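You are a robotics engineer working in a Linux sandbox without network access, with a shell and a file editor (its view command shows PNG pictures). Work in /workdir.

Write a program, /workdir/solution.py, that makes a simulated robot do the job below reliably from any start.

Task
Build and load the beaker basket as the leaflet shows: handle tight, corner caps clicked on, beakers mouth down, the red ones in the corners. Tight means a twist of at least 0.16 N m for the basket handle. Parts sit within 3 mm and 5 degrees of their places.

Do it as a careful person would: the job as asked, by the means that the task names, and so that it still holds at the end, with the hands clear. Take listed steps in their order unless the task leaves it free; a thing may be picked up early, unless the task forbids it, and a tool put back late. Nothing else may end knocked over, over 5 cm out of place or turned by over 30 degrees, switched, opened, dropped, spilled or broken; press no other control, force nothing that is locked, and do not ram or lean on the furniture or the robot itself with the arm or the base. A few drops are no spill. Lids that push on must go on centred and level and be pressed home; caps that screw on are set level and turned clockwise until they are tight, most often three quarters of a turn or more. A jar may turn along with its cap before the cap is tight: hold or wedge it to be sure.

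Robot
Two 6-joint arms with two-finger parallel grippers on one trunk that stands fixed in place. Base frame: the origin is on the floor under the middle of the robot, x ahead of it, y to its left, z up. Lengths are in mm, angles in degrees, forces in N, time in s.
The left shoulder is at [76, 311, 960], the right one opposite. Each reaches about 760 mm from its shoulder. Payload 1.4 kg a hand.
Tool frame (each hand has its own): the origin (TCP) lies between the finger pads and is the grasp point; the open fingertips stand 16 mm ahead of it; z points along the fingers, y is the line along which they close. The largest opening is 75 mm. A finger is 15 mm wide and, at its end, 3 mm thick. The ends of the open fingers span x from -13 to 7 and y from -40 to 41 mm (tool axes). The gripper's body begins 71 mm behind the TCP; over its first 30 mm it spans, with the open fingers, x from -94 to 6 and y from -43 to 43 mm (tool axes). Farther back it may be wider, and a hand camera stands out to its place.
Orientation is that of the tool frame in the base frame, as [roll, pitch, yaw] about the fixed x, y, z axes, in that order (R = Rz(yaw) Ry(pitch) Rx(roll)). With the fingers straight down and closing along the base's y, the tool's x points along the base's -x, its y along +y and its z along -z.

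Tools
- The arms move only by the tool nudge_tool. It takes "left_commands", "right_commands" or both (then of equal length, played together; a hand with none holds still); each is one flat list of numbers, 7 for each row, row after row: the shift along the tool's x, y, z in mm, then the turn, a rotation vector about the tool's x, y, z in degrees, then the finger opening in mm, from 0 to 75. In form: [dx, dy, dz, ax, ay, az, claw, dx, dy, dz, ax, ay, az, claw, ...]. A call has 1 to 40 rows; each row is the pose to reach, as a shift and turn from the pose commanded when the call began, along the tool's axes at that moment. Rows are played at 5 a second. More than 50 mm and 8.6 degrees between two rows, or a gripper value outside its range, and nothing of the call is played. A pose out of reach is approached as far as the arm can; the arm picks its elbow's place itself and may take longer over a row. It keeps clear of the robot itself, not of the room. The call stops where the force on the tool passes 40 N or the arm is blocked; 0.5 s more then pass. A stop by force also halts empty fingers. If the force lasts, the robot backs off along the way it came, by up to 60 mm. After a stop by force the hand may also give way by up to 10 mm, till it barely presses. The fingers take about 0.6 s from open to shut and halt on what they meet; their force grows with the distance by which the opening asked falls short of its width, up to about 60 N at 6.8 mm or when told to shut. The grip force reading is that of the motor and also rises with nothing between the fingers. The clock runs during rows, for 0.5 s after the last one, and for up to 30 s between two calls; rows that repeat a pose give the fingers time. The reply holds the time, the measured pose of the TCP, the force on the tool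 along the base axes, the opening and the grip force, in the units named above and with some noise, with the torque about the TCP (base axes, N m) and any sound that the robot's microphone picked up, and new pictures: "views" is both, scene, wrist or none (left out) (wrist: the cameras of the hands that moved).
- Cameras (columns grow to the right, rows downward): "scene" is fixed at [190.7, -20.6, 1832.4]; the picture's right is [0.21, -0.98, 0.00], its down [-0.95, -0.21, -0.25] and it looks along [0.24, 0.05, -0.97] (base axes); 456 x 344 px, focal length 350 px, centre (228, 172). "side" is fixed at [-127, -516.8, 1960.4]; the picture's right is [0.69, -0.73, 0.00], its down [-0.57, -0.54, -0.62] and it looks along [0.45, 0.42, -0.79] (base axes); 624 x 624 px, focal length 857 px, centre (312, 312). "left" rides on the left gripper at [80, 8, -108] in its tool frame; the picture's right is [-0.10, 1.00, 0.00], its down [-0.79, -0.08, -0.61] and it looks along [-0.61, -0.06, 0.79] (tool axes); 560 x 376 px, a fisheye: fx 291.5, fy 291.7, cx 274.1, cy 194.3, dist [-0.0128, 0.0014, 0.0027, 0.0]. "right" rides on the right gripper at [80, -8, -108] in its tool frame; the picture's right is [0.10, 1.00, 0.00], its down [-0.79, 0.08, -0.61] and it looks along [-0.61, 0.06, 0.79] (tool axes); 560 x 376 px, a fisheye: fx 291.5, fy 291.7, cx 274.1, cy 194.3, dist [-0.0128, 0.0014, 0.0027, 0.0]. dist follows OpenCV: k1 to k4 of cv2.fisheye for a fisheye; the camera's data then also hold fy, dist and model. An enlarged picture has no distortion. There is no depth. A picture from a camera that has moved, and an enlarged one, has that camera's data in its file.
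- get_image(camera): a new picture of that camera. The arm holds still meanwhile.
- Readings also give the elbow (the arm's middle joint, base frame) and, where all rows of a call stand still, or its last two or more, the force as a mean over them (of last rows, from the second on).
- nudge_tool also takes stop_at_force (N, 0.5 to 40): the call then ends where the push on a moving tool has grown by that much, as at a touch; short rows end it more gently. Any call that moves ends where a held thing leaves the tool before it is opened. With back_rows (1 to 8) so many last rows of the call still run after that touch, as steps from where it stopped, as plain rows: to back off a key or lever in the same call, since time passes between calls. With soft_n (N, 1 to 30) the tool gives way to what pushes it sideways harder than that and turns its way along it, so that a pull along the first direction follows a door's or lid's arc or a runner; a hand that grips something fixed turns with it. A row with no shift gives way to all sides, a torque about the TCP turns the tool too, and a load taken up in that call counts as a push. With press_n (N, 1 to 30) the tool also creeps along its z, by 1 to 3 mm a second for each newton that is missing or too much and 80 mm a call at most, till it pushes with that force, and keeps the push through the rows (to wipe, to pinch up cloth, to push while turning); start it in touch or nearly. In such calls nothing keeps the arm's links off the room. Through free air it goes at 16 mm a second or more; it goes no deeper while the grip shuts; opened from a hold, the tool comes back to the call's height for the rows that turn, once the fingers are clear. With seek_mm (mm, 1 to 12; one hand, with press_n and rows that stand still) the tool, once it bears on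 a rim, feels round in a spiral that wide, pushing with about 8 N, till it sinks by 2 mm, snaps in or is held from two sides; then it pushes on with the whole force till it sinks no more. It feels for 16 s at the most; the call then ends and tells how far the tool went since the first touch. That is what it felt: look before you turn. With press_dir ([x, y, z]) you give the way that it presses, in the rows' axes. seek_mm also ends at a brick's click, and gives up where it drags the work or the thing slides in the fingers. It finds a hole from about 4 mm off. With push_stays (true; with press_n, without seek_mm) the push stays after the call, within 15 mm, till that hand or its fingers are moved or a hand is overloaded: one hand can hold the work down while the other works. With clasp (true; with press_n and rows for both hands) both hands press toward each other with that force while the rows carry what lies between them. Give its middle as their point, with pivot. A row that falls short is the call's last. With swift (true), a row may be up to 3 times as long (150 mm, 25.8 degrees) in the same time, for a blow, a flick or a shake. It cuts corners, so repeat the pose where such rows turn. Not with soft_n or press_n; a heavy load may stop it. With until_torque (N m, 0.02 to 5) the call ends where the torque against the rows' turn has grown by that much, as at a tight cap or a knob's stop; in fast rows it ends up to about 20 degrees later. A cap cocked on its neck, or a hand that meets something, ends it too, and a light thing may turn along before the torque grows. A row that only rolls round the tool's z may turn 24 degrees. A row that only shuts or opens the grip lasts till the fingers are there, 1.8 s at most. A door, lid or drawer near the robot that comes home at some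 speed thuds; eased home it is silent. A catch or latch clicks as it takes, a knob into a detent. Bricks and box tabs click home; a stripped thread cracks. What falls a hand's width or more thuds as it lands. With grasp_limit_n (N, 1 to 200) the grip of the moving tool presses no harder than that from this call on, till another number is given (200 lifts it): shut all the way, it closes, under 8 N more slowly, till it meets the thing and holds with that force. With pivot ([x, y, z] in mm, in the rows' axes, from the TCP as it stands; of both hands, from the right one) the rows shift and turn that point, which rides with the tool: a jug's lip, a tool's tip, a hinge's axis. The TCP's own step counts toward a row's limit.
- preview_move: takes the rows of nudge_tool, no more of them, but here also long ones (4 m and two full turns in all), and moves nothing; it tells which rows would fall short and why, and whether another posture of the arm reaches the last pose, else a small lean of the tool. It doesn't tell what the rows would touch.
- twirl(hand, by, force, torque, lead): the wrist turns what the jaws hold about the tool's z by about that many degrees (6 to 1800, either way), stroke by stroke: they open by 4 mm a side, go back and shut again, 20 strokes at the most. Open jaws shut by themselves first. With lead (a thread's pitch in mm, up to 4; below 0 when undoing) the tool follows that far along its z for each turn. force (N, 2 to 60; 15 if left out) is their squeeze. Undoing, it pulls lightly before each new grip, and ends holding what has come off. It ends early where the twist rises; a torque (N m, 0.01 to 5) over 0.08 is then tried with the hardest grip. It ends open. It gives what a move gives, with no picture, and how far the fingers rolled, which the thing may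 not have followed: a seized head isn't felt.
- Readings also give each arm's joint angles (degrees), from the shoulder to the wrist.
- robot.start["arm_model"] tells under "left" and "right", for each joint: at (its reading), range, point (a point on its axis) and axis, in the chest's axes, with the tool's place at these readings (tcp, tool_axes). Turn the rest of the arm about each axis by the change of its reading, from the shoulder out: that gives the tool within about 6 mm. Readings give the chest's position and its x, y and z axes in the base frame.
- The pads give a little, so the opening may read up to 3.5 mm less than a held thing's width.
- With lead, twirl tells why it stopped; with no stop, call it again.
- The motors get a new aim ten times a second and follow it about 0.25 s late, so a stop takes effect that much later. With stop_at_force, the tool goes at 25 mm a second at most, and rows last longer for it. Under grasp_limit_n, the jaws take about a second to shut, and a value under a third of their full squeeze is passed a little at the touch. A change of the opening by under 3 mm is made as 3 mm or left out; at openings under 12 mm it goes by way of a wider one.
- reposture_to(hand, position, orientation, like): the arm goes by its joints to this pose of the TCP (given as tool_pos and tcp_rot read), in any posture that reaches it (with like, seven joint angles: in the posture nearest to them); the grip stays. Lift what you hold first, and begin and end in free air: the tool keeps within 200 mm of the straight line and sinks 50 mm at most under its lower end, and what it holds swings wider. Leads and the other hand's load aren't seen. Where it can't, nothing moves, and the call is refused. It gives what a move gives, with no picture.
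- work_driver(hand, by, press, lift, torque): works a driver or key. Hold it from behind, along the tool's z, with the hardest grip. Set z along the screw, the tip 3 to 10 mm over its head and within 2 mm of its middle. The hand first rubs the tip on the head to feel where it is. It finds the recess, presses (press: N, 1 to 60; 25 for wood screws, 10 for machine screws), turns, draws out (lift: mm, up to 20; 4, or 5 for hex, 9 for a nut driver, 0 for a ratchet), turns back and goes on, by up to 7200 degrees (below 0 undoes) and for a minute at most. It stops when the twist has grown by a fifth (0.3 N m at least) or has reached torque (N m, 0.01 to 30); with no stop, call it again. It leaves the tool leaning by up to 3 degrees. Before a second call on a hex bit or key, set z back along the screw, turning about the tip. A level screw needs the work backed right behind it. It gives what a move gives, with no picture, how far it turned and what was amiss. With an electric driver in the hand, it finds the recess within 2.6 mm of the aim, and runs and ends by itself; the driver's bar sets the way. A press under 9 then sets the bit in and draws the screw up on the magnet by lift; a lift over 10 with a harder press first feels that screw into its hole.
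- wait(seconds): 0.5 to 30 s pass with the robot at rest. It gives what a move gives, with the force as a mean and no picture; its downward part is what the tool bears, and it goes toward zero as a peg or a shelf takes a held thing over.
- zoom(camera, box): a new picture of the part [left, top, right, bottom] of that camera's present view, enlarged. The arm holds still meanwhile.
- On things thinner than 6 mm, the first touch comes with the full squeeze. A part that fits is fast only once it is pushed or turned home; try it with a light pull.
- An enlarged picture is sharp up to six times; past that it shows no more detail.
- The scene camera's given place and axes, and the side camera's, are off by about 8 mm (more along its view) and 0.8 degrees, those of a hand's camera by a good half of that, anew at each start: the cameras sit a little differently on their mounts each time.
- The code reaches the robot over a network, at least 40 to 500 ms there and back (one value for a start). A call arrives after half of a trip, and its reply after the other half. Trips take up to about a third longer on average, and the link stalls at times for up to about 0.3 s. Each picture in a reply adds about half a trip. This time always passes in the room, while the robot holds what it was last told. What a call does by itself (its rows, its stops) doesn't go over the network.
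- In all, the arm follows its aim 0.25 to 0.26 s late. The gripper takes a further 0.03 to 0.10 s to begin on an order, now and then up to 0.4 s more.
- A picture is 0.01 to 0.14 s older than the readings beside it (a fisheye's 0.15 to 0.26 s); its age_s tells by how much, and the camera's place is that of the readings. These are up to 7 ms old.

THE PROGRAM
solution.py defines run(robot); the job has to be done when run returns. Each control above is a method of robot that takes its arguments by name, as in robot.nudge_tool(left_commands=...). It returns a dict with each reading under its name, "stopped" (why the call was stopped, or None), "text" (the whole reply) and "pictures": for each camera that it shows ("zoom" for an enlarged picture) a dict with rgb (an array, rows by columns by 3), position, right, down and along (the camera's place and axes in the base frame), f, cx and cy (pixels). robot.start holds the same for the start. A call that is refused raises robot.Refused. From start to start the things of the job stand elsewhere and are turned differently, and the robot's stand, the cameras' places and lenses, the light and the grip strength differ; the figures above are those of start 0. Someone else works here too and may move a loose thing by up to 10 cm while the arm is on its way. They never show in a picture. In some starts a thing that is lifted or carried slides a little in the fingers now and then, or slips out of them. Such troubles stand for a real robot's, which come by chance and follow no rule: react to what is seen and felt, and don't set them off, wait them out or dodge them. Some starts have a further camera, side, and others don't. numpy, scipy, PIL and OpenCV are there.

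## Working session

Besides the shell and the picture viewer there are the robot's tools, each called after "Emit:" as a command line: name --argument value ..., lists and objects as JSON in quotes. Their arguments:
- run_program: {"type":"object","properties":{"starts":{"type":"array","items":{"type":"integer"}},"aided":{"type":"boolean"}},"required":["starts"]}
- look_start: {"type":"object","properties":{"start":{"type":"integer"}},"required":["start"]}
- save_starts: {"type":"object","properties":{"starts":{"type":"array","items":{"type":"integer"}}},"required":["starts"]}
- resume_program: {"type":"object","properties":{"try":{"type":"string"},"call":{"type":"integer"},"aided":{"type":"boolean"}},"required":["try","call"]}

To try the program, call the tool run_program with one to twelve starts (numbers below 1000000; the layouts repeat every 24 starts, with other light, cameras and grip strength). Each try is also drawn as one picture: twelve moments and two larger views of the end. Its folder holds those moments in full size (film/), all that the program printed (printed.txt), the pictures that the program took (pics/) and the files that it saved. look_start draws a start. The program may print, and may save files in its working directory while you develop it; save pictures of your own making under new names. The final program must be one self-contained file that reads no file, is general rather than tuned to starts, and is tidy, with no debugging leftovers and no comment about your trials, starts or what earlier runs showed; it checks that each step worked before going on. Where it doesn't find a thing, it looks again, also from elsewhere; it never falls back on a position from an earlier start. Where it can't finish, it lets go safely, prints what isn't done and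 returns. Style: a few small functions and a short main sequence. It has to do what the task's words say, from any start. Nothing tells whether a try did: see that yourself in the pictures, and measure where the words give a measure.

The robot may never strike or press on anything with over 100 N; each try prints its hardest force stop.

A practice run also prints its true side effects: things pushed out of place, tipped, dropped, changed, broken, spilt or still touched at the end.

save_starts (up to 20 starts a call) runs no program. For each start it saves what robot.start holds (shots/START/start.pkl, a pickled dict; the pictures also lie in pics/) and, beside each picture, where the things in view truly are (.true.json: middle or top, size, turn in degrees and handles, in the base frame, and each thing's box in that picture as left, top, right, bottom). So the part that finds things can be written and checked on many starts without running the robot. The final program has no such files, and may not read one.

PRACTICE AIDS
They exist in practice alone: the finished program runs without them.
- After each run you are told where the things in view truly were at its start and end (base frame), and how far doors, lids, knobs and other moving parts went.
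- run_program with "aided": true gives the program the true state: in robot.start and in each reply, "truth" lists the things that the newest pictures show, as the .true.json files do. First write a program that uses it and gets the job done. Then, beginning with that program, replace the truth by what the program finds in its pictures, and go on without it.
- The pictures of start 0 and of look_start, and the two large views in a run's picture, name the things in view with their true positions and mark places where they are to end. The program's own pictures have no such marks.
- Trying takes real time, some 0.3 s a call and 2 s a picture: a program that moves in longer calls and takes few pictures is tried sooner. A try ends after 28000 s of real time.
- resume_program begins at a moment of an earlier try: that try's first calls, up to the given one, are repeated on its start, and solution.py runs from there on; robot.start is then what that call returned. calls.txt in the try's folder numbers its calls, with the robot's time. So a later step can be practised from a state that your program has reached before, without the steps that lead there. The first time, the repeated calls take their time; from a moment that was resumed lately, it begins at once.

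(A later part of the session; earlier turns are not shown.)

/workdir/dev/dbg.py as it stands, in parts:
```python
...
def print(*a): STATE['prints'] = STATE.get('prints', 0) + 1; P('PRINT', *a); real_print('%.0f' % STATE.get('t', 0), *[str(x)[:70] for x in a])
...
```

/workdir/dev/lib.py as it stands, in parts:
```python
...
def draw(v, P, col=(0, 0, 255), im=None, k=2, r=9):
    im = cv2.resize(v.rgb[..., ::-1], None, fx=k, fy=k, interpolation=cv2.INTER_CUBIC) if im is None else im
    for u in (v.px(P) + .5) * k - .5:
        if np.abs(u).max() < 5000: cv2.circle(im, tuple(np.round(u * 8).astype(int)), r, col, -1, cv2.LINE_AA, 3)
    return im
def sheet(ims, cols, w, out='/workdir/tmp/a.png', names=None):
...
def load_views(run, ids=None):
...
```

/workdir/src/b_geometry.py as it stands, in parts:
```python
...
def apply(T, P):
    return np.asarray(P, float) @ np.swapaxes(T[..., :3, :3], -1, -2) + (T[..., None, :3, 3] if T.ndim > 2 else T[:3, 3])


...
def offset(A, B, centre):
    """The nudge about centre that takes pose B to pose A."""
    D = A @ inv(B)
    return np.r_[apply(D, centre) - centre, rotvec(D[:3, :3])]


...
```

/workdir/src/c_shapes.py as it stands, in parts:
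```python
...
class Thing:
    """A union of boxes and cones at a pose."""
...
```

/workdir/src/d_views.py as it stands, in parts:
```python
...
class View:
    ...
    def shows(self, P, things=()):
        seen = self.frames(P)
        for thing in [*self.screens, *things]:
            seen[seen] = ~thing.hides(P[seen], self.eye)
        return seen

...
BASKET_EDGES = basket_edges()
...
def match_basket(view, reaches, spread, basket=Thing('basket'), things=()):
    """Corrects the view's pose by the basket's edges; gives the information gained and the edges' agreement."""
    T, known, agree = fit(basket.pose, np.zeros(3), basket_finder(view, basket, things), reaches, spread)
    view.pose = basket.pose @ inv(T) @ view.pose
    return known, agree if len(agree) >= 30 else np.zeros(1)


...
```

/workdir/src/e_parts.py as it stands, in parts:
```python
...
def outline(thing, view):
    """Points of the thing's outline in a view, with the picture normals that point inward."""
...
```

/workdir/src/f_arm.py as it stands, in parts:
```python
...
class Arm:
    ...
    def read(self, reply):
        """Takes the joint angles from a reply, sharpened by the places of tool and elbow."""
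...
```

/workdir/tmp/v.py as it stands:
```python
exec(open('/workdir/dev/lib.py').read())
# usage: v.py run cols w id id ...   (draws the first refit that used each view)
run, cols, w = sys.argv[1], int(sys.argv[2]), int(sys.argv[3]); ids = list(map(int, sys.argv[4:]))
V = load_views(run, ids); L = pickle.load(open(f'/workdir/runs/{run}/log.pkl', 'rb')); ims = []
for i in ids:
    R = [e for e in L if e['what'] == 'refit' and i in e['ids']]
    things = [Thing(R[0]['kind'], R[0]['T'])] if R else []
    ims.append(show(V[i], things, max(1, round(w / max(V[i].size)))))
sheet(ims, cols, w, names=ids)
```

View /workdir/tmp/a.png

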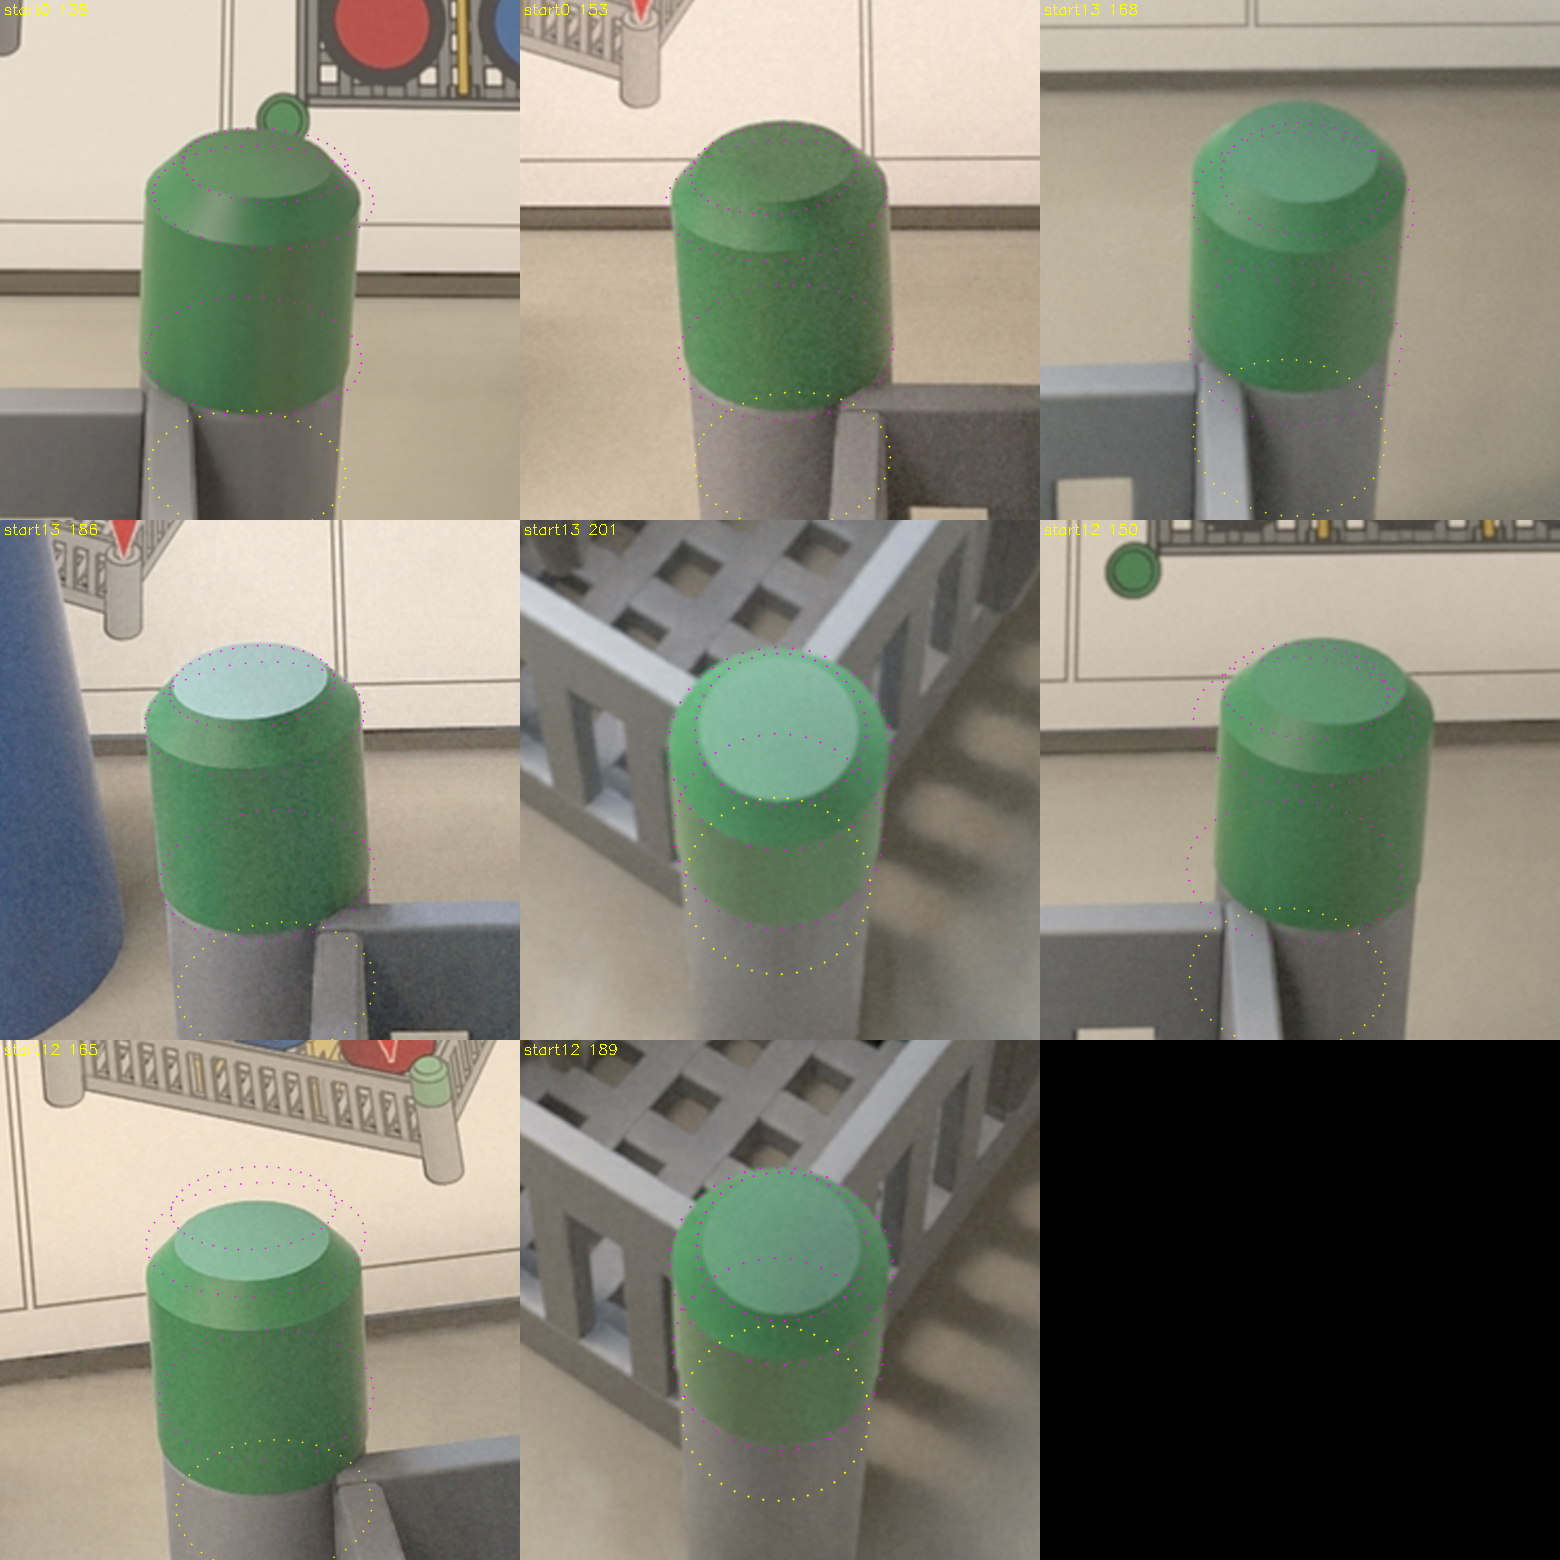

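```bash
cd /workdir/runs; grep -vE "stops so far" 021_start17/out.txt | awk '$1>625 && $1<800' | cut -c1-170 | grep -v "line\|align"
```

```text
 626.9   BASKET [ 0.14 -1.03  0.15] share 0.71 0.71 1
 626.9 learn left 19 [ 0.07  0.11 -0.08 -0.05  0.07  0.07]
 626.9   refit black [129, 130, 131] 0.68 150 at [-0.27 -1.34 62.62] moved [-0.15  0.09 -0.6   0.11 -0.06 -0.01]
 633.9   grip (0, 45) 30.4 42.8
 648.5   STROKE [ 8  6  6  3  6  9  9  5  5  6 12 19] Fz [ 9  9  8 10 10 11 11 10  9  9 10 10]
 648.5   TRUE [([495.0, 39.0, 805.0], -138.0, 0), ([495.0, 8.0, 774.0], 0.0, 0)]
 650.6   grip (55,) 55.2 0.0
 658.9 learn left 20 [ 0.46  0.07  0.16 -0.06  0.06  0.06]
 658.9   refit black [132, 133, 134] 0.67 150 at [-0.27 -1.48 62.16] moved [-0.   -0.15 -0.46 -0.54  0.16  0.01]
 665.8   grip (0, 45) 30.8 44.6
 671.8   STROKE [17 24 23 27 31 35] Fz [10 10 10 11 10 10]
 671.8   TRUE [([495.0, 39.0, 805.0], -155.0, 0), ([495.0, 8.0, 774.0], 0.0, 0)]
 674.0   grip (55,) 54.8 0.1
 676.2 CHECKPOINT 485 5
 676.2 PLAN green [ 100.4  -100.78   50.  ]  right from [-138.55   37.72   10.49] tilt 40 cost 5.2 at [ 0.   0.  12.5] rooms [12.96  7.07] open 40.0 q [ 52.  39. 113. -12
 692.1   refit green [135, 136, 137] 0.62 91 at [-139.06   37.33   10.61] moved [-0.5  -0.39  0.11 -0.03  0.02 -0.04]
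 699.4   grip (0, 50) 18.4 51.1
 707.2 learn right 34 [ 0.29 -1.55  0.07  0.04 -0.   -0.03]
 707.2   refit green [138, 139, 140] 0.66 48 at [  98.48 -103.63   87.04] moved [ 0.36 -0.27 -0.39 -0.    0.02 -0.  ]
 707.2   refit green [138, 139, 140] 0.68 48 at [ 100.68 -103.76   86.23] moved [ 2.56 -0.41 -1.19 -0.16 -0.33  0.  ]
 712.9   refit green [141, 142, 143] 0.66 45 at [ 101.29 -101.46   75.85] moved [ 0.37 -0.15 -0.16  0.    0.03  0.  ]
 712.9   refit green [141, 142, 143] 0.66 45 at [ 103.18 -101.52   75.23] moved [ 2.25 -0.2  -0.8  -0.03  0.73  0.04]
 720.1   push [-0. -0. -2.] [ 104.04 -100.34   59.66] -> [ 104.61 -100.83   59.94] F 
 720.1   refit green [144, 145, 146] 0.69 45 at [ 104.62 -100.97   69.24] moved [ 0.16 -0.08 -0.19 -0.   -0.   -0.  ]
 720.1   refit green [144, 145, 146] 0.66 40 at [ 106.59 -100.96   68.77] moved [ 2.13 -0.08 -0.65 -0.14 -0.36  0.03]
 724.2   refit green [147, 148, 149] 0.67 45 at [  98.07 -101.04   73.05] moved [ 0.16 -0.04 -0.05  0.    0.   -0.  ]
 724.2   refit green [147, 148, 149] 0.52 50 at [ 101.58 -101.35   69.88] moved [ 2.97 -0.21 -3.9   2.03 11.41  0.11]
 731.6   push [-0. -0. -2.] [  99.94 -101.01   58.13] -> [ 100.29 -102.26   57.22] F 
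 731.6   refit green [150, 151, 152] 0.68 46 at [ 100.36 -102.19   66.66] moved [ 0.14  0.   -0.06  0.    0.   -0.  ]
 731.6   refit green [150, 151, 152] 0.67 46 at [ 100.89 -102.21   66.49] moved [ 0.67 -0.02 -0.22  0.02 -0.27  0.01]
 735.6   refit green [153, 154, 155] 0.63 45 at [ 103.26 -101.49   76.25] moved [ 0.32  0.01  0.05  0.    0.02 -0.  ]
 735.6   refit green [153, 154, 155] 0.66 46 at [ 104.93 -101.46   75.77] moved [ 1.99  0.04 -0.44 -0.07  0.18  0.05]
 743.1   push [-0. -0. -2.] [106.04 -99.55  59.52] -> [106.24 -99.18  59.69] F 
 743.1   refit green [156, 157, 158] 0.63 42 at [106.21 -99.24  69.12] moved [ 0.1  -0.01 -0.07  0.    0.01  0.  ]
 743.1   refit green [156, 157, 158] 0.50 43 at [110.4  -99.58  65.92] moved [ 3.48 -0.18 -4.13  2.26 12.52  0.21]
 747.6   refit green [159, 160, 161] 0.67 46 at [ 100.68 -100.86   72.5 ] moved [ 0.04  0.03 -0.08  0.   -0.01 -0.  ]
 747.6   refit green [159, 160, 161] 0.65 46 at [ 101.32 -100.85   72.25] moved [ 0.69  0.04 -0.31  0.08 -0.81 -0.  ]
 754.8   push [-0. -0. -2.] [ 102.12 -100.3    59.07] -> [ 101.89 -101.2    58.13] F 
 754.8   refit green [162, 163, 164] 0.68 45 at [ 101.85 -101.18   67.65] moved [ 0.02  0.01  0.01  0.    0.   -0.  ]
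 754.8   refit green [162, 163, 164] 0.52 48 at [ 104.39 -101.42   64.91] moved [ 1.92 -0.12 -3.21  2.05 12.28  0.06]
 757.3 PRINT Trying again: the cap does not click on
 761.0 learn right 35 [ 0.05 -0.18 -0.2   0.03  0.    0.  ]
 761.0   refit green [165, 166, 167] 0.69 47 at [ 100.47 -100.99   90.11] moved [ 0.27  0.02  0.01  0.    0.01 -0.  ]
 761.0   refit green [165, 166, 167] 0.70 47 at [ 101.17 -101.01   89.87] moved [ 0.97 -0.   -0.23  0.14  0.35  0.01]
 765.0   refit green [168, 169, 170] 0.67 46 at [ 100.8  -100.9    76.59] moved [ 0.1  -0.01 -0.01  0.    0.02  0.  ]
 765.0   refit green [168, 169, 170] 0.67 46 at [ 101.39 -100.88   76.42] moved [ 0.69  0.01 -0.2  -0.03  0.85  0.02]
 772.2   push [-0. -0. -2.] [ 101.77 -101.12   57.27] -> [ 100.38 -102.11   51.73] F 
 772.2   BASKET [-0.55 -0.87 -0.11] share 0.75 0.75 1
 772.2   refit green [171, 172, 173] 0.70 47 at [ 100.1  -102.04   61.08] moved [-0.29  0.03 -0.16 -0.01 -0.03  0.  ]
 772.2   refit green [171, 172, 173] 0.73 47 at [  99.79 -101.99   61.16] moved [-0.6   0.07 -0.1  -0.55 -2.39  0.01]
 775.9 KEY heard 'snap'
 775.9   push [ -0.  -0. -15.] [ 100.1  -102.08   51.58] -> [ 100.76 -102.56   49.92] F snap
 777.1   grip (29.5,) 28.8 0.0
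 779.0   refit green [174, 175, 176] 0.77 102 at [  99.94 -101.66   59.65] moved [-0.82  0.84  0.23  0.02  0.   -0.14]
 779.0   TRUE divider [  0. -32.  32.] yaw 0.0 tilt 0
 779.0   SITS green [ 0.68 -0.6   0.15] tilt 0.3
 779.0 CHECKPOINT 567 6
 779.0 PLAN green [99.65 98.94 50.  ]  left from [-174.5  -203.14    8.54] tilt 30 cost 4.2 at [ 0.   0.  12.5] rooms [13.    6.15] open 40.0 q [62. 51. 83. 13. 92.  4.] 
 796.2   refit green [177, 178, 179] 0.83 87 at [-173.92 -202.99    8.85] moved [ 0.58  0.15  0.31  0.01 -0.    0.  ]
```

```bash
cd /workdir; cat > tmp/c5.py <<'E'
exec(open('/workdir/dev/lib.py').read())
# redo the basket match of hand views and draw it
run = sys.argv[1]; ids = list(map(int, sys.argv[2:]))
V = load_views(run, ids); L = pickle.load(open(f'/workdir/runs/{run}/log.pkl', 'rb')); ims = []
for i in ids:
    R = [e for e in L if e['what'] == 'refit' and i in e['ids']][0]; v = V[i]
    O = [Thing(*o) for o in R['others']]; B = O[0]; th = Thing(R['kind'], R['T']); others = O[2:] + [th]; T0 = v.pose
    known, agree = match_basket(v, (4, 2.5, 1.5), [1.5, 1.5, 1.5, .25, .25, .25], B, others)
    print(i, len(agree), agree.sum().round(1), agree.mean().round(2), offset(v.pose, T0, th.centre))
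    v.pose = T0
    P = apply(B.pose, BASKET_EDGES[:, :3]); P = P[v.shows(P, [B] + others)]
    im = draw(v, P, (0, 0, 255), k=2, r=14); draw(v, outline(th, v)[0], (255, 0, 255), im, 2, 9)
    ims.append(im[::-1, ::-1])
sheet(ims, 2, 780, names=ids)
E
python3 tmp/c5.py 021_start17 138 141 150 162
```

```text
138 91 73.5 0.81 [ 0.13 -0.04 -0.09  0.01  0.01  0.01]
141 80 57.8 0.72 [-0.49  1.5  -0.49 -0.02  0.03  0.04]
150 61 48.1 0.79 [-0.02  0.8  -0.14 -0.02  0.    0.03]
162 59 47.1 0.8 [-0.05  0.89 -0.12 -0.03  0.    0.03]
```

View /workdir/tmp/a.png

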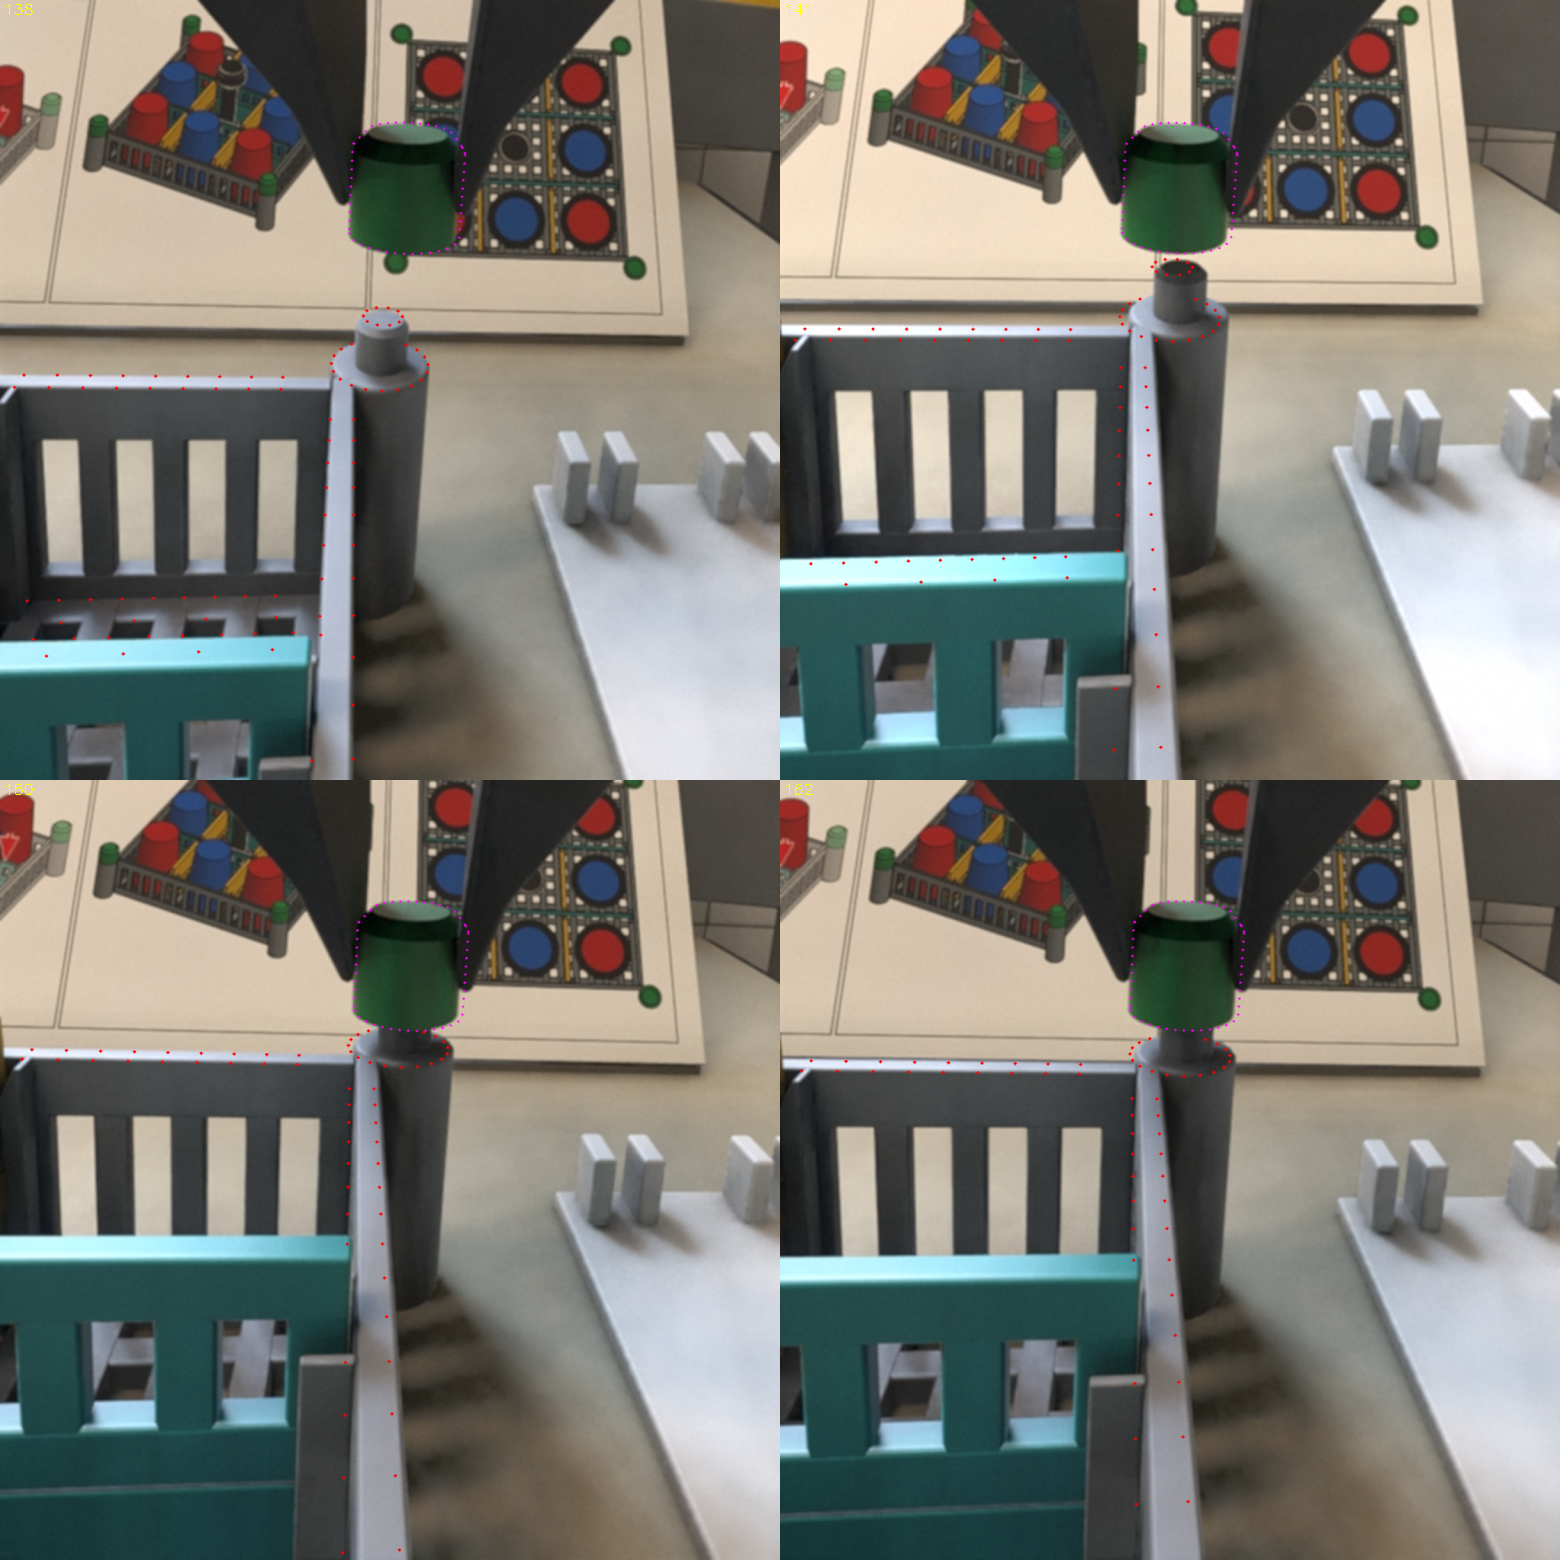

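```bash
cd /workdir/runs; grep -vE "stops so far" 021_start6/out.txt | awk '$1>905 && $1<1060' | cut -c1-200 | grep -v "align"; ls 021_start6 | head -40 | tr '\n' ' '
```

```text
 908.9   push [ -0.  -0. -15.] [99.07 98.97 51.48] -> [99.58 98.92 50.56] F 
 913.0 KEY heard 'snap'
 913.0   push [ -0.  -0. -22.] [99.58 98.92 50.56] -> [99.37 98.94 49.3 ] F snap
 914.3   grip (29.8,) 29.4 0.0
 916.6   line [ 96.97  98.68 103.  ] err [-1.34  0.17 -5.02  0.15  0.29  0.01]
 916.6 learn left 23 [ 0.41 -0.2   0.14  0.06 -0.01 -0.02]
 916.6   refit green [110, 111] 0.88 55 at [100.43  98.7   58.6 ] moved [ 1.06 -0.22 -0.2  -0.02 -0.01 -0.07]
 916.6   TRUE juice beaker [ 60. 161.  36.] yaw 65.0 tilt 180
 916.6   SITS green [ 2.08  0.12 -0.9 ] tilt 0.1
 916.6 CHECKPOINT 485 7
 916.6 PLAN green [-101.86 -101.21   50.  ]  right from [-145.64  -77.94    9.23] tilt 0 cost 2.6 at [ 0.   0.  12.5] rooms [12.97  8.53] open 40.0 q [ 47.  46.  91.  42.  90. -43.] [36. 47. 76. 56. 9
 932.9   refit green [112, 113] 0.88 73 at [-147.87  -75.95    8.96] moved [-2.22  2.   -0.27  0.12  0.03 -0.11]
 936.8   line [-147.94  -75.82   34.97] err [-0.07  0.13 -0.98 -0.   -0.15 -0.07]
 939.0   line [-147.72  -76.07   10.69] err [ 0.15 -0.12 -1.27 -0.01 -0.01  0.25]
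 940.7   grip (0, 50) 18.0 52.4
 943.2   line [-148.23  -77.15   58.52] err [-0.6  -1.21 -2.92 -0.29  0.31 -0.05]
 947.8 learn right 34 [ 1.06  0.06 -0.07  0.01 -0.1   0.  ]
 947.8   refit green [114, 115] 0.71 47 at [-96.97 -98.83  90.85] moved [ 0.7   0.72  0.54  0.01 -0.01  0.  ]
 947.8   refit green [114, 115] 0.83 49 at [-95.52 -97.71  88.71] moved [ 2.22  1.91 -1.42  2.22 -2.9   0.02]
 951.2   line [-101.6  -101.44   63.13] err [ 0.25 -0.24 -1.88  0.01  0.16  0.1 ]
 951.2   refit green [116, 117] 0.59 64 at [-101.34 -101.31   72.41] moved [ 0.23  0.14 -0.22  0.01 -0.01 -0.  ]
 951.2   refit green [116, 117] 0.75 54 at [-100.32 -100.45   70.55] moved [ 1.33  1.06 -1.98  1.94 -2.38 -0.01]
 954.7   line [-101.26 -101.11   65.7 ] err [ 0.59  0.09  0.7  -0.06 -0.18 -0.26]
 954.7   refit green [118, 119] 0.74 72 at [-101.54 -101.26   75.57] moved [-0.25 -0.16  0.38  0.02 -0.02  0.  ]
 954.7   refit green [118, 119] 0.81 75 at [-101.99 -101.68   76.45] moved [-0.77 -0.63  1.2   2.4  -3.    0.02]
 958.2   line [-100.95 -100.18   53.88] err [ 0.91  1.02 -0.12  0.02 -0.08  0.05]
 963.3   push [-0. -0. -2.] [-100.95 -100.18   53.88] -> [-101.48 -100.32   49.65] F 
 963.3   refit green [120, 121] 0.79 73 at [-101.64 -100.49   59.4 ] moved [-0.2  -0.18  0.25  0.03 -0.03 -0.  ]
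 963.3   refit green [120, 121] 0.82 73 at [-101.8  -100.64   59.68] moved [-0.38 -0.36  0.5   1.99 -2.26  0.  ]
 967.4 KEY heard 'snap'
 967.4   push [ -0.  -0. -15.] [-101.67 -100.5    49.9 ] -> [-100.75 -100.51   47.84] F snap
 968.9   grip (29.5,) 29.1 0.1
 971.2   line [-103.15 -102.34  102.64] err [-0.62 -0.35 -2.86 -0.23  0.27  0.08]
 971.2 learn right 35 [ 0.92  0.26 -0.33  0.04 -0.12 -0.04]
 971.2   refit green [122, 123] 0.87 89 at [-101.05 -100.53   57.62] moved [-0.35 -0.05  0.28  0.05 -0.09 -0.02]
 971.2   TRUE corner cap [-102. -101.   60.] yaw 115.0 tilt 0
 971.2   SITS green [ 0.8   0.67 -1.88] tilt 0.2
 971.2 CHECKPOINT 513 8
 971.2 PLAN green [-101.65   98.79   50.  ]  left from [-195.82  125.98    9.5 ] tilt 5 cost 2.4 at [ 0.   0.  12.5] rooms [12.97  8.5 ] open 40.0 q [ 33.  22. 132.  18.  87. -26.] [ 27.  32. 101.  39
 984.9   refit green [124, 125] 0.72 74 at [-193.24  124.6     9.37] moved [ 2.57 -1.38 -0.13 -0.04 -0.02 -0.05]
 988.8   line [-192.72  125.81   35.  ] err [ 0.52  1.21 -1.37 -0.07 -0.07  0.24]
 991.0   line [-192.89  125.49   10.91] err [ 0.34  0.89 -1.46  0.13  0.17  0.52]
 992.5   grip (0, 50) 18.3 52.7
 995.2   line [-191.87  125.21   60.6 ] err [ 0.7   0.21 -1.27  0.01 -0.12 -0.62]
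 998.5 learn left 24 [-0.26 -0.64 -0.48 -0.1  -0.17 -0.05]
 998.5   refit green [126, 127] 0.59 44 at [-103.28   98.21   87.06] moved [ 0.21 -0.23  0.1  -0.   -0.    0.  ]
 998.5   refit green [126, 127] 0.81 50 at [-100.2    96.48   83.85] moved [ 3.45 -2.03 -2.88 -1.46 -3.1   0.  ]
1001.9   line [-102.2    98.84   63.74] err [-0.55  0.05 -1.26 -0.14 -0.02 -0.32]
1001.9 learn left 25 [ 0.38  0.2  -0.66 -0.15 -0.23  0.05]
1001.9   refit green [128, 129] 0.80 50 at [-101.65   99.34   72.86] moved [ 0.04 -0.17 -0.1  -0.   -0.01  0.  ]
1001.9   refit green [128, 129] 0.81 51 at [-101.51   99.23   72.54] moved [ 0.18 -0.28 -0.41 -0.76 -1.42  0.  ]
1005.3   line [-99.39  97.99  54.81] err [ 2.26 -0.78  0.83 -0.2  -0.51  0.46]
1010.4   push [-0. -0. -2.] [-99.39  97.99  54.81] -> [-99.68  97.35  50.63] F 
1010.4 learn left 26 [ 0.15  0.13 -0.89 -0.17 -0.26  0.08]
1010.4   refit green [130, 131] 0.82 51 at [-99.82  97.29  59.8 ] moved [ 0.04 -0.06 -0.05 -0.   -0.   -0.  ]
1010.4   refit green [130, 131] 0.81 46 at [-99.7   97.12  59.51] moved [ 0.18 -0.24 -0.34 -0.62 -1.28  0.  ]
1014.6 KEY heard 'snap'
1014.6   push [ -0.  -0. -15.] [-99.78  97.24  50.3 ] -> [-100.29   97.41   47.55] F snap
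1016.1   grip (29.8,) 30.3 0.1
1018.4   line [-103.76   99.78  105.62] err [-1.38  0.78 -3.08  0.19  0.29  0.04]
1018.4 learn left 27 [-0.31  0.39 -1.41 -0.18 -0.3   0.07]
1018.4   refit green [132, 133] 0.88 73 at [-100.25   97.76   56.98] moved [ 0.05  0.3  -0.07 -0.   -0.03 -0.02]
1018.4   TRUE corner cap [-102.   99.   60.] yaw -151.0 tilt 0
1018.4   SITS green [ 1.4  -1.03 -2.53] tilt 0.3
1018.4 CHECKPOINT 538 9
1018.4 PLAN red [ 60.18 -63.38   6.  ]  left from [ 57.77 251.96  35.72] tilt 35 cost 4.6 at [ 0.  0. 58.] rooms [12.96  5.56] open 60.0 q [  1.  34. 105.   3.  90.   1.] [33. 54. 66. 21. 85. -5.]
1025.0   refit red [134, 135] 0.87 92 at [ 57.75 252.45  36.48] moved [-0.01  0.5   0.76 -0.26  0.21 -0.23]
1029.1   line [ 59.07 251.59  83.56] err [ 1.32 -0.86  1.09 -0.22 -0.09  0.13]
1033.3   line [ 58.66 252.55  58.82] err [ 0.91  0.1   0.34 -0.07  0.07  0.16]
1036.0   grip (0, 18) 38.7 16.0
1038.7   line [ 55.96 252.47  55.72] err [-1.87  0.14 -6.74  0.08  0.62  0.03]
1043.6   refit red [136, 137] 0.79 69 at [ 56.61 -58.44 101.27] moved [ 0.2   0.04 -0.49 -0.01  0.    0.  ]
1043.6   refit red [136, 137] 0.80 67 at [ 57.06 -58.95 101.08] moved [ 0.63 -0.47 -0.68  0.36  0.6  -0.22]
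1046.7   line [ 61.04 -64.02  68.5 ] err [ 0.85 -0.64  0.5  -0.21 -0.04  0.36]
1046.7   refit red [138, 139] 0.81 76 at [ 61.   -63.91 104.44] moved [-0.   -0.02 -0.06 -0.02  0.    0.  ]
1046.7   refit red [138, 139] 0.79 76 at [ 60.97 -63.89 104.27] moved [-0.04 -0.01 -0.23 -0.73 -0.39  0.16]
1050.7   line [ 61.43 -63.67  13.13] err [ 1.24 -0.29  2.14 -0.15 -0.22  0.07]
1054.4   refit red [140, 141] 0.00 0 at [ 60.31 -62.89  44.91] moved [0. 0. 0. 0. 0. 0.]
1054.4   refit red [140, 141] 0.00 0 at [ 60.31 -62.89  44.91] moved [0. 0. 0. 0. 0. 0.]
1054.4 PRINT Trying again: the red beaker is not seen in the hand
1058.1   line [ 57.62 -61.3   49.36] err [-2.73  1.68 -9.9   0.6   0.72  0.05]
calls.txt ck118.pkl ck148.pkl ck183.pkl ck211.pkl ck240.pkl ck425.pkl ck455.pkl ck485.pkl ck513.pkl ck538.pkl ck57.pkl ck621.pkl ck697.pkl ck81.pkl film film.png log.pkl out.txt pics printed.txt solution.py views.pkl 
```

```bash
cd /workdir; python3 tmp/v.py 021_start6 4 390 138 139 140 141 142 144 146 148; grep -vE "stops so far" runs/021_start6/out.txt | awk '$1>1054 && $1<1230' | cut -c1-200 | grep -v "align"; python3 -c "
import pickle;print(pickle.load(open('runs/021_start6/ck57.pkl','rb'))['start']['pictures'].keys())"
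```

```text
1054.4   refit red [140, 141] 0.00 0 at [ 60.31 -62.89  44.91] moved [0. 0. 0. 0. 0. 0.]
1054.4   refit red [140, 141] 0.00 0 at [ 60.31 -62.89  44.91] moved [0. 0. 0. 0. 0. 0.]
1054.4 PRINT Trying again: the red beaker is not seen in the hand
1058.1   line [ 57.62 -61.3   49.36] err [-2.73  1.68 -9.9   0.6   0.72  0.05]
1060.0   refit red [142, 143] 0.76 71 at [ 59.48 -62.33  98.34] moved [ 0.12 -0.12 -0.03 -0.01 -0.    0.  ]
1060.0   refit red [142, 143] 0.78 72 at [ 60.02 -62.78  98.19] moved [ 0.66 -0.57 -0.19  0.38  0.33  0.09]
1078.8   refit red [144, 145] 0.82 75 at [ 59.72 -63.   100.55] moved [-0.07  0.02 -0.12 -0.01  0.    0.  ]
1078.8   refit red [144, 145] 0.81 74 at [ 59.62 -62.86 100.54] moved [-0.16  0.16 -0.14 -0.54 -0.29 -0.19]
1082.9   line [ 60.33 -64.15  12.49] err [ 0.15 -0.77  1.49 -0.03  0.04  0.04]
1086.7   refit red [146, 147] 0.00 0 at [ 60.18 -62.76  44.84] moved [ 0.  0.  0.  0.  0. -0.]
1086.7   refit red [146, 147] 0.00 0 at [ 60.18 -62.76  44.84] moved [ 0.  0.  0.  0.  0. -0.]
1086.7 PRINT Trying again: the red beaker is not seen in the hand
1090.4   line [ 58.15 -61.6   52.35] err [-1.98  1.01 -6.75  0.46  0.69 -0.08]
1092.4   refit red [148, 149] 0.79 68 at [ 58.22 -61.91  97.3 ] moved [ 0.09 -0.03  0.02 -0.    0.01  0.  ]
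1092.4   refit red [148, 149] 0.81 68 at [ 58.54 -62.17  97.15] moved [ 0.41 -0.29 -0.13 -0.04 -0.1   0.09]
1105.2   refit red [150, 151] 0.82 75 at [ 59.57 -62.81 103.04] moved [-0.13  0.04  0.01 -0.01  0.    0.  ]
1105.2   refit red [150, 151] 0.83 76 at [ 59.47 -62.66 102.93] moved [-0.23  0.18 -0.11 -0.86 -0.62  0.21]
1109.2   line [ 60.02 -64.2   13.32] err [-0.16 -0.82  2.33 -0.02  0.2  -0.01]
1113.0   refit red [152, 153] 0.00 0 at [ 59.85 -63.47  43.55] moved [ 0.  0.  0.  0. -0.  0.]
1113.0   refit red [152, 153] 0.00 0 at [ 59.85 -63.47  43.55] moved [ 0.  0.  0.  0. -0.  0.]
1113.0 PRINT Trying again: the red beaker is not seen in the hand
1116.9   line [ 57.78 -62.39  52.21] err [-1.84  0.95 -6.91  0.28  0.56  0.03]
1121.1   BASKET [-1.75 -1.31 -0.06] share 0.10 0.29 51
1121.1   refit red [154, 155] 0.53 85 at [ 57.15 241.76  96.81] moved [-0.63 -0.54 -0.88 -0.    0.03 -0.  ]
1121.1   refit red [154, 155] 0.61 88 at [ 56.08 241.96  97.26] moved [-1.73 -0.34 -0.33  0.5   3.11 -0.12]
1130.1   line [ 95.68 239.57  47.88] err [ 32.07 -11.8   44.59  -2.04  -7.77  -0.67]
1133.1   line [100.99 239.47  47.15] err [ 35.15 -10.9   54.37  -2.41  -9.04  -0.11]
1134.6   grip (48.7,) 48.3 0.1
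1137.0   line [ 74.43 245.24 118.52] err [ 0.02 -0.87 -1.72 -0.06 -0.04 -0.1 ]
1137.0   BASKET [-1.75 -1.31 -0.06] share 0.09 0.27 51
1137.0   refit red [156, 157] 0.15 84 at [ 94.93 242.78  82.55] moved [-0.42  1.8  -0.11  0.12  0.    0.35]
1137.0   TRUE juice beaker [ 22. 264.  36.] yaw 112.0 tilt 180
1137.0 PRINT Setback: the red beaker is not where it was let go
1148.2   BASKET [-1.75 -1.31 -0.06] share 0.09 0.26 51
1172.0 seek False [158, 159, 160, 161] [('red', -154, 58, 36), ('red', -112, 175, 36), ('red', 223, 250, 37), ('blu', -27, 283, 36), ('blu', 24, 265, 36), ('blu', -67, 189, 36), ('blu', -145, 290, 36)
1172.0 seek True  [('red', -154, 58, 36), ('red', -112, 175, 36), ('red', 223, 250, 37), ('blu', -27, 284, 36), ('blu', 24, 265, 36), ('blu', -67, 189, 36), ('blu', -145, 290, 36), ('red', 199, 375, 2
1172.0 CHECKPOINT 621 9
1172.0 PLAN red [ 60.18 -63.38   6.  ]  left from [-153.53   58.38   35.59] tilt 35 cost 4.6 at [ 0.  0. 58.] rooms [12.97  5.56] open 60.0 q [ 36.   9. 143. -10.  87.  -3.] [33. 54. 67. 20. 85. -5.]
1181.7   BASKET [-1.75 -1.31 -0.06] share 0.10 0.27 51
1181.7   refit red [162, 163] 0.87 74 at [-153.06   57.55   36.39] moved [ 0.47 -0.82  0.79 -0.17  0.36  0.07]
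1189.7   line [-153.     58.94   79.57] err [ 0.05  1.41 -2.81  0.43  0.1   0.2 ]
1193.9   line [-152.9    57.94   57.22] err [ 0.16  0.4  -1.17  0.11  0.17  0.11]
1196.5   grip (0, 18) 39.6 15.6
1199.5   line [-152.45   58.77   60.55] err [ 0.38  0.94 -1.84  0.21 -0.21 -0.3 ]
1205.4   BASKET [-1.75 -1.31 -0.06] share 0.09 0.31 51
1205.4   refit red [164, 165] 0.82 76 at [ 57.32 -61.64 103.91] moved [ 0.25  0.02 -0.42 -0.02 -0.01  0.  ]
1205.4   refit red [164, 165] 0.81 76 at [ 57.37 -61.63 103.6 ] moved [ 0.31  0.02 -0.72 -0.86 -0.72  0.18]
1214.2   BASKET [-1.75 -1.31 -0.06] share 0.09 0.31 51
1214.2   refit red [166, 167] 0.84 76 at [ 60.32 -63.52 105.01] moved [ 0.1  -0.07 -0.12 -0.02 -0.    0.  ]
1214.2   refit red [166, 167] 0.83 75 at [ 60.28 -63.46 104.92] moved [ 0.05 -0.02 -0.21 -0.56 -0.35 -0.26]
1222.0   line [ 60.3  -63.56  12.91] err [ 0.11 -0.18  1.91 -0.13 -0.14 -0.  ]
1227.7   BASKET [-1.75 -1.31 -0.06] share 0.10 0.28 51
1227.7   refit red [168, 169] 0.00 0 at [ 60.24 -64.09  44.4 ] moved [ 0.  0.  0. -0.  0.  0.]
1227.7   refit red [168, 169] 0.00 0 at [ 60.24 -64.09  44.4 ] moved [ 0.  0.  0. -0.  0.  0.]
1227.7 PRINT Trying again: the red beaker is not seen in the hand
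dict_keys(['scene', 'right', 'left', 'side'])
```

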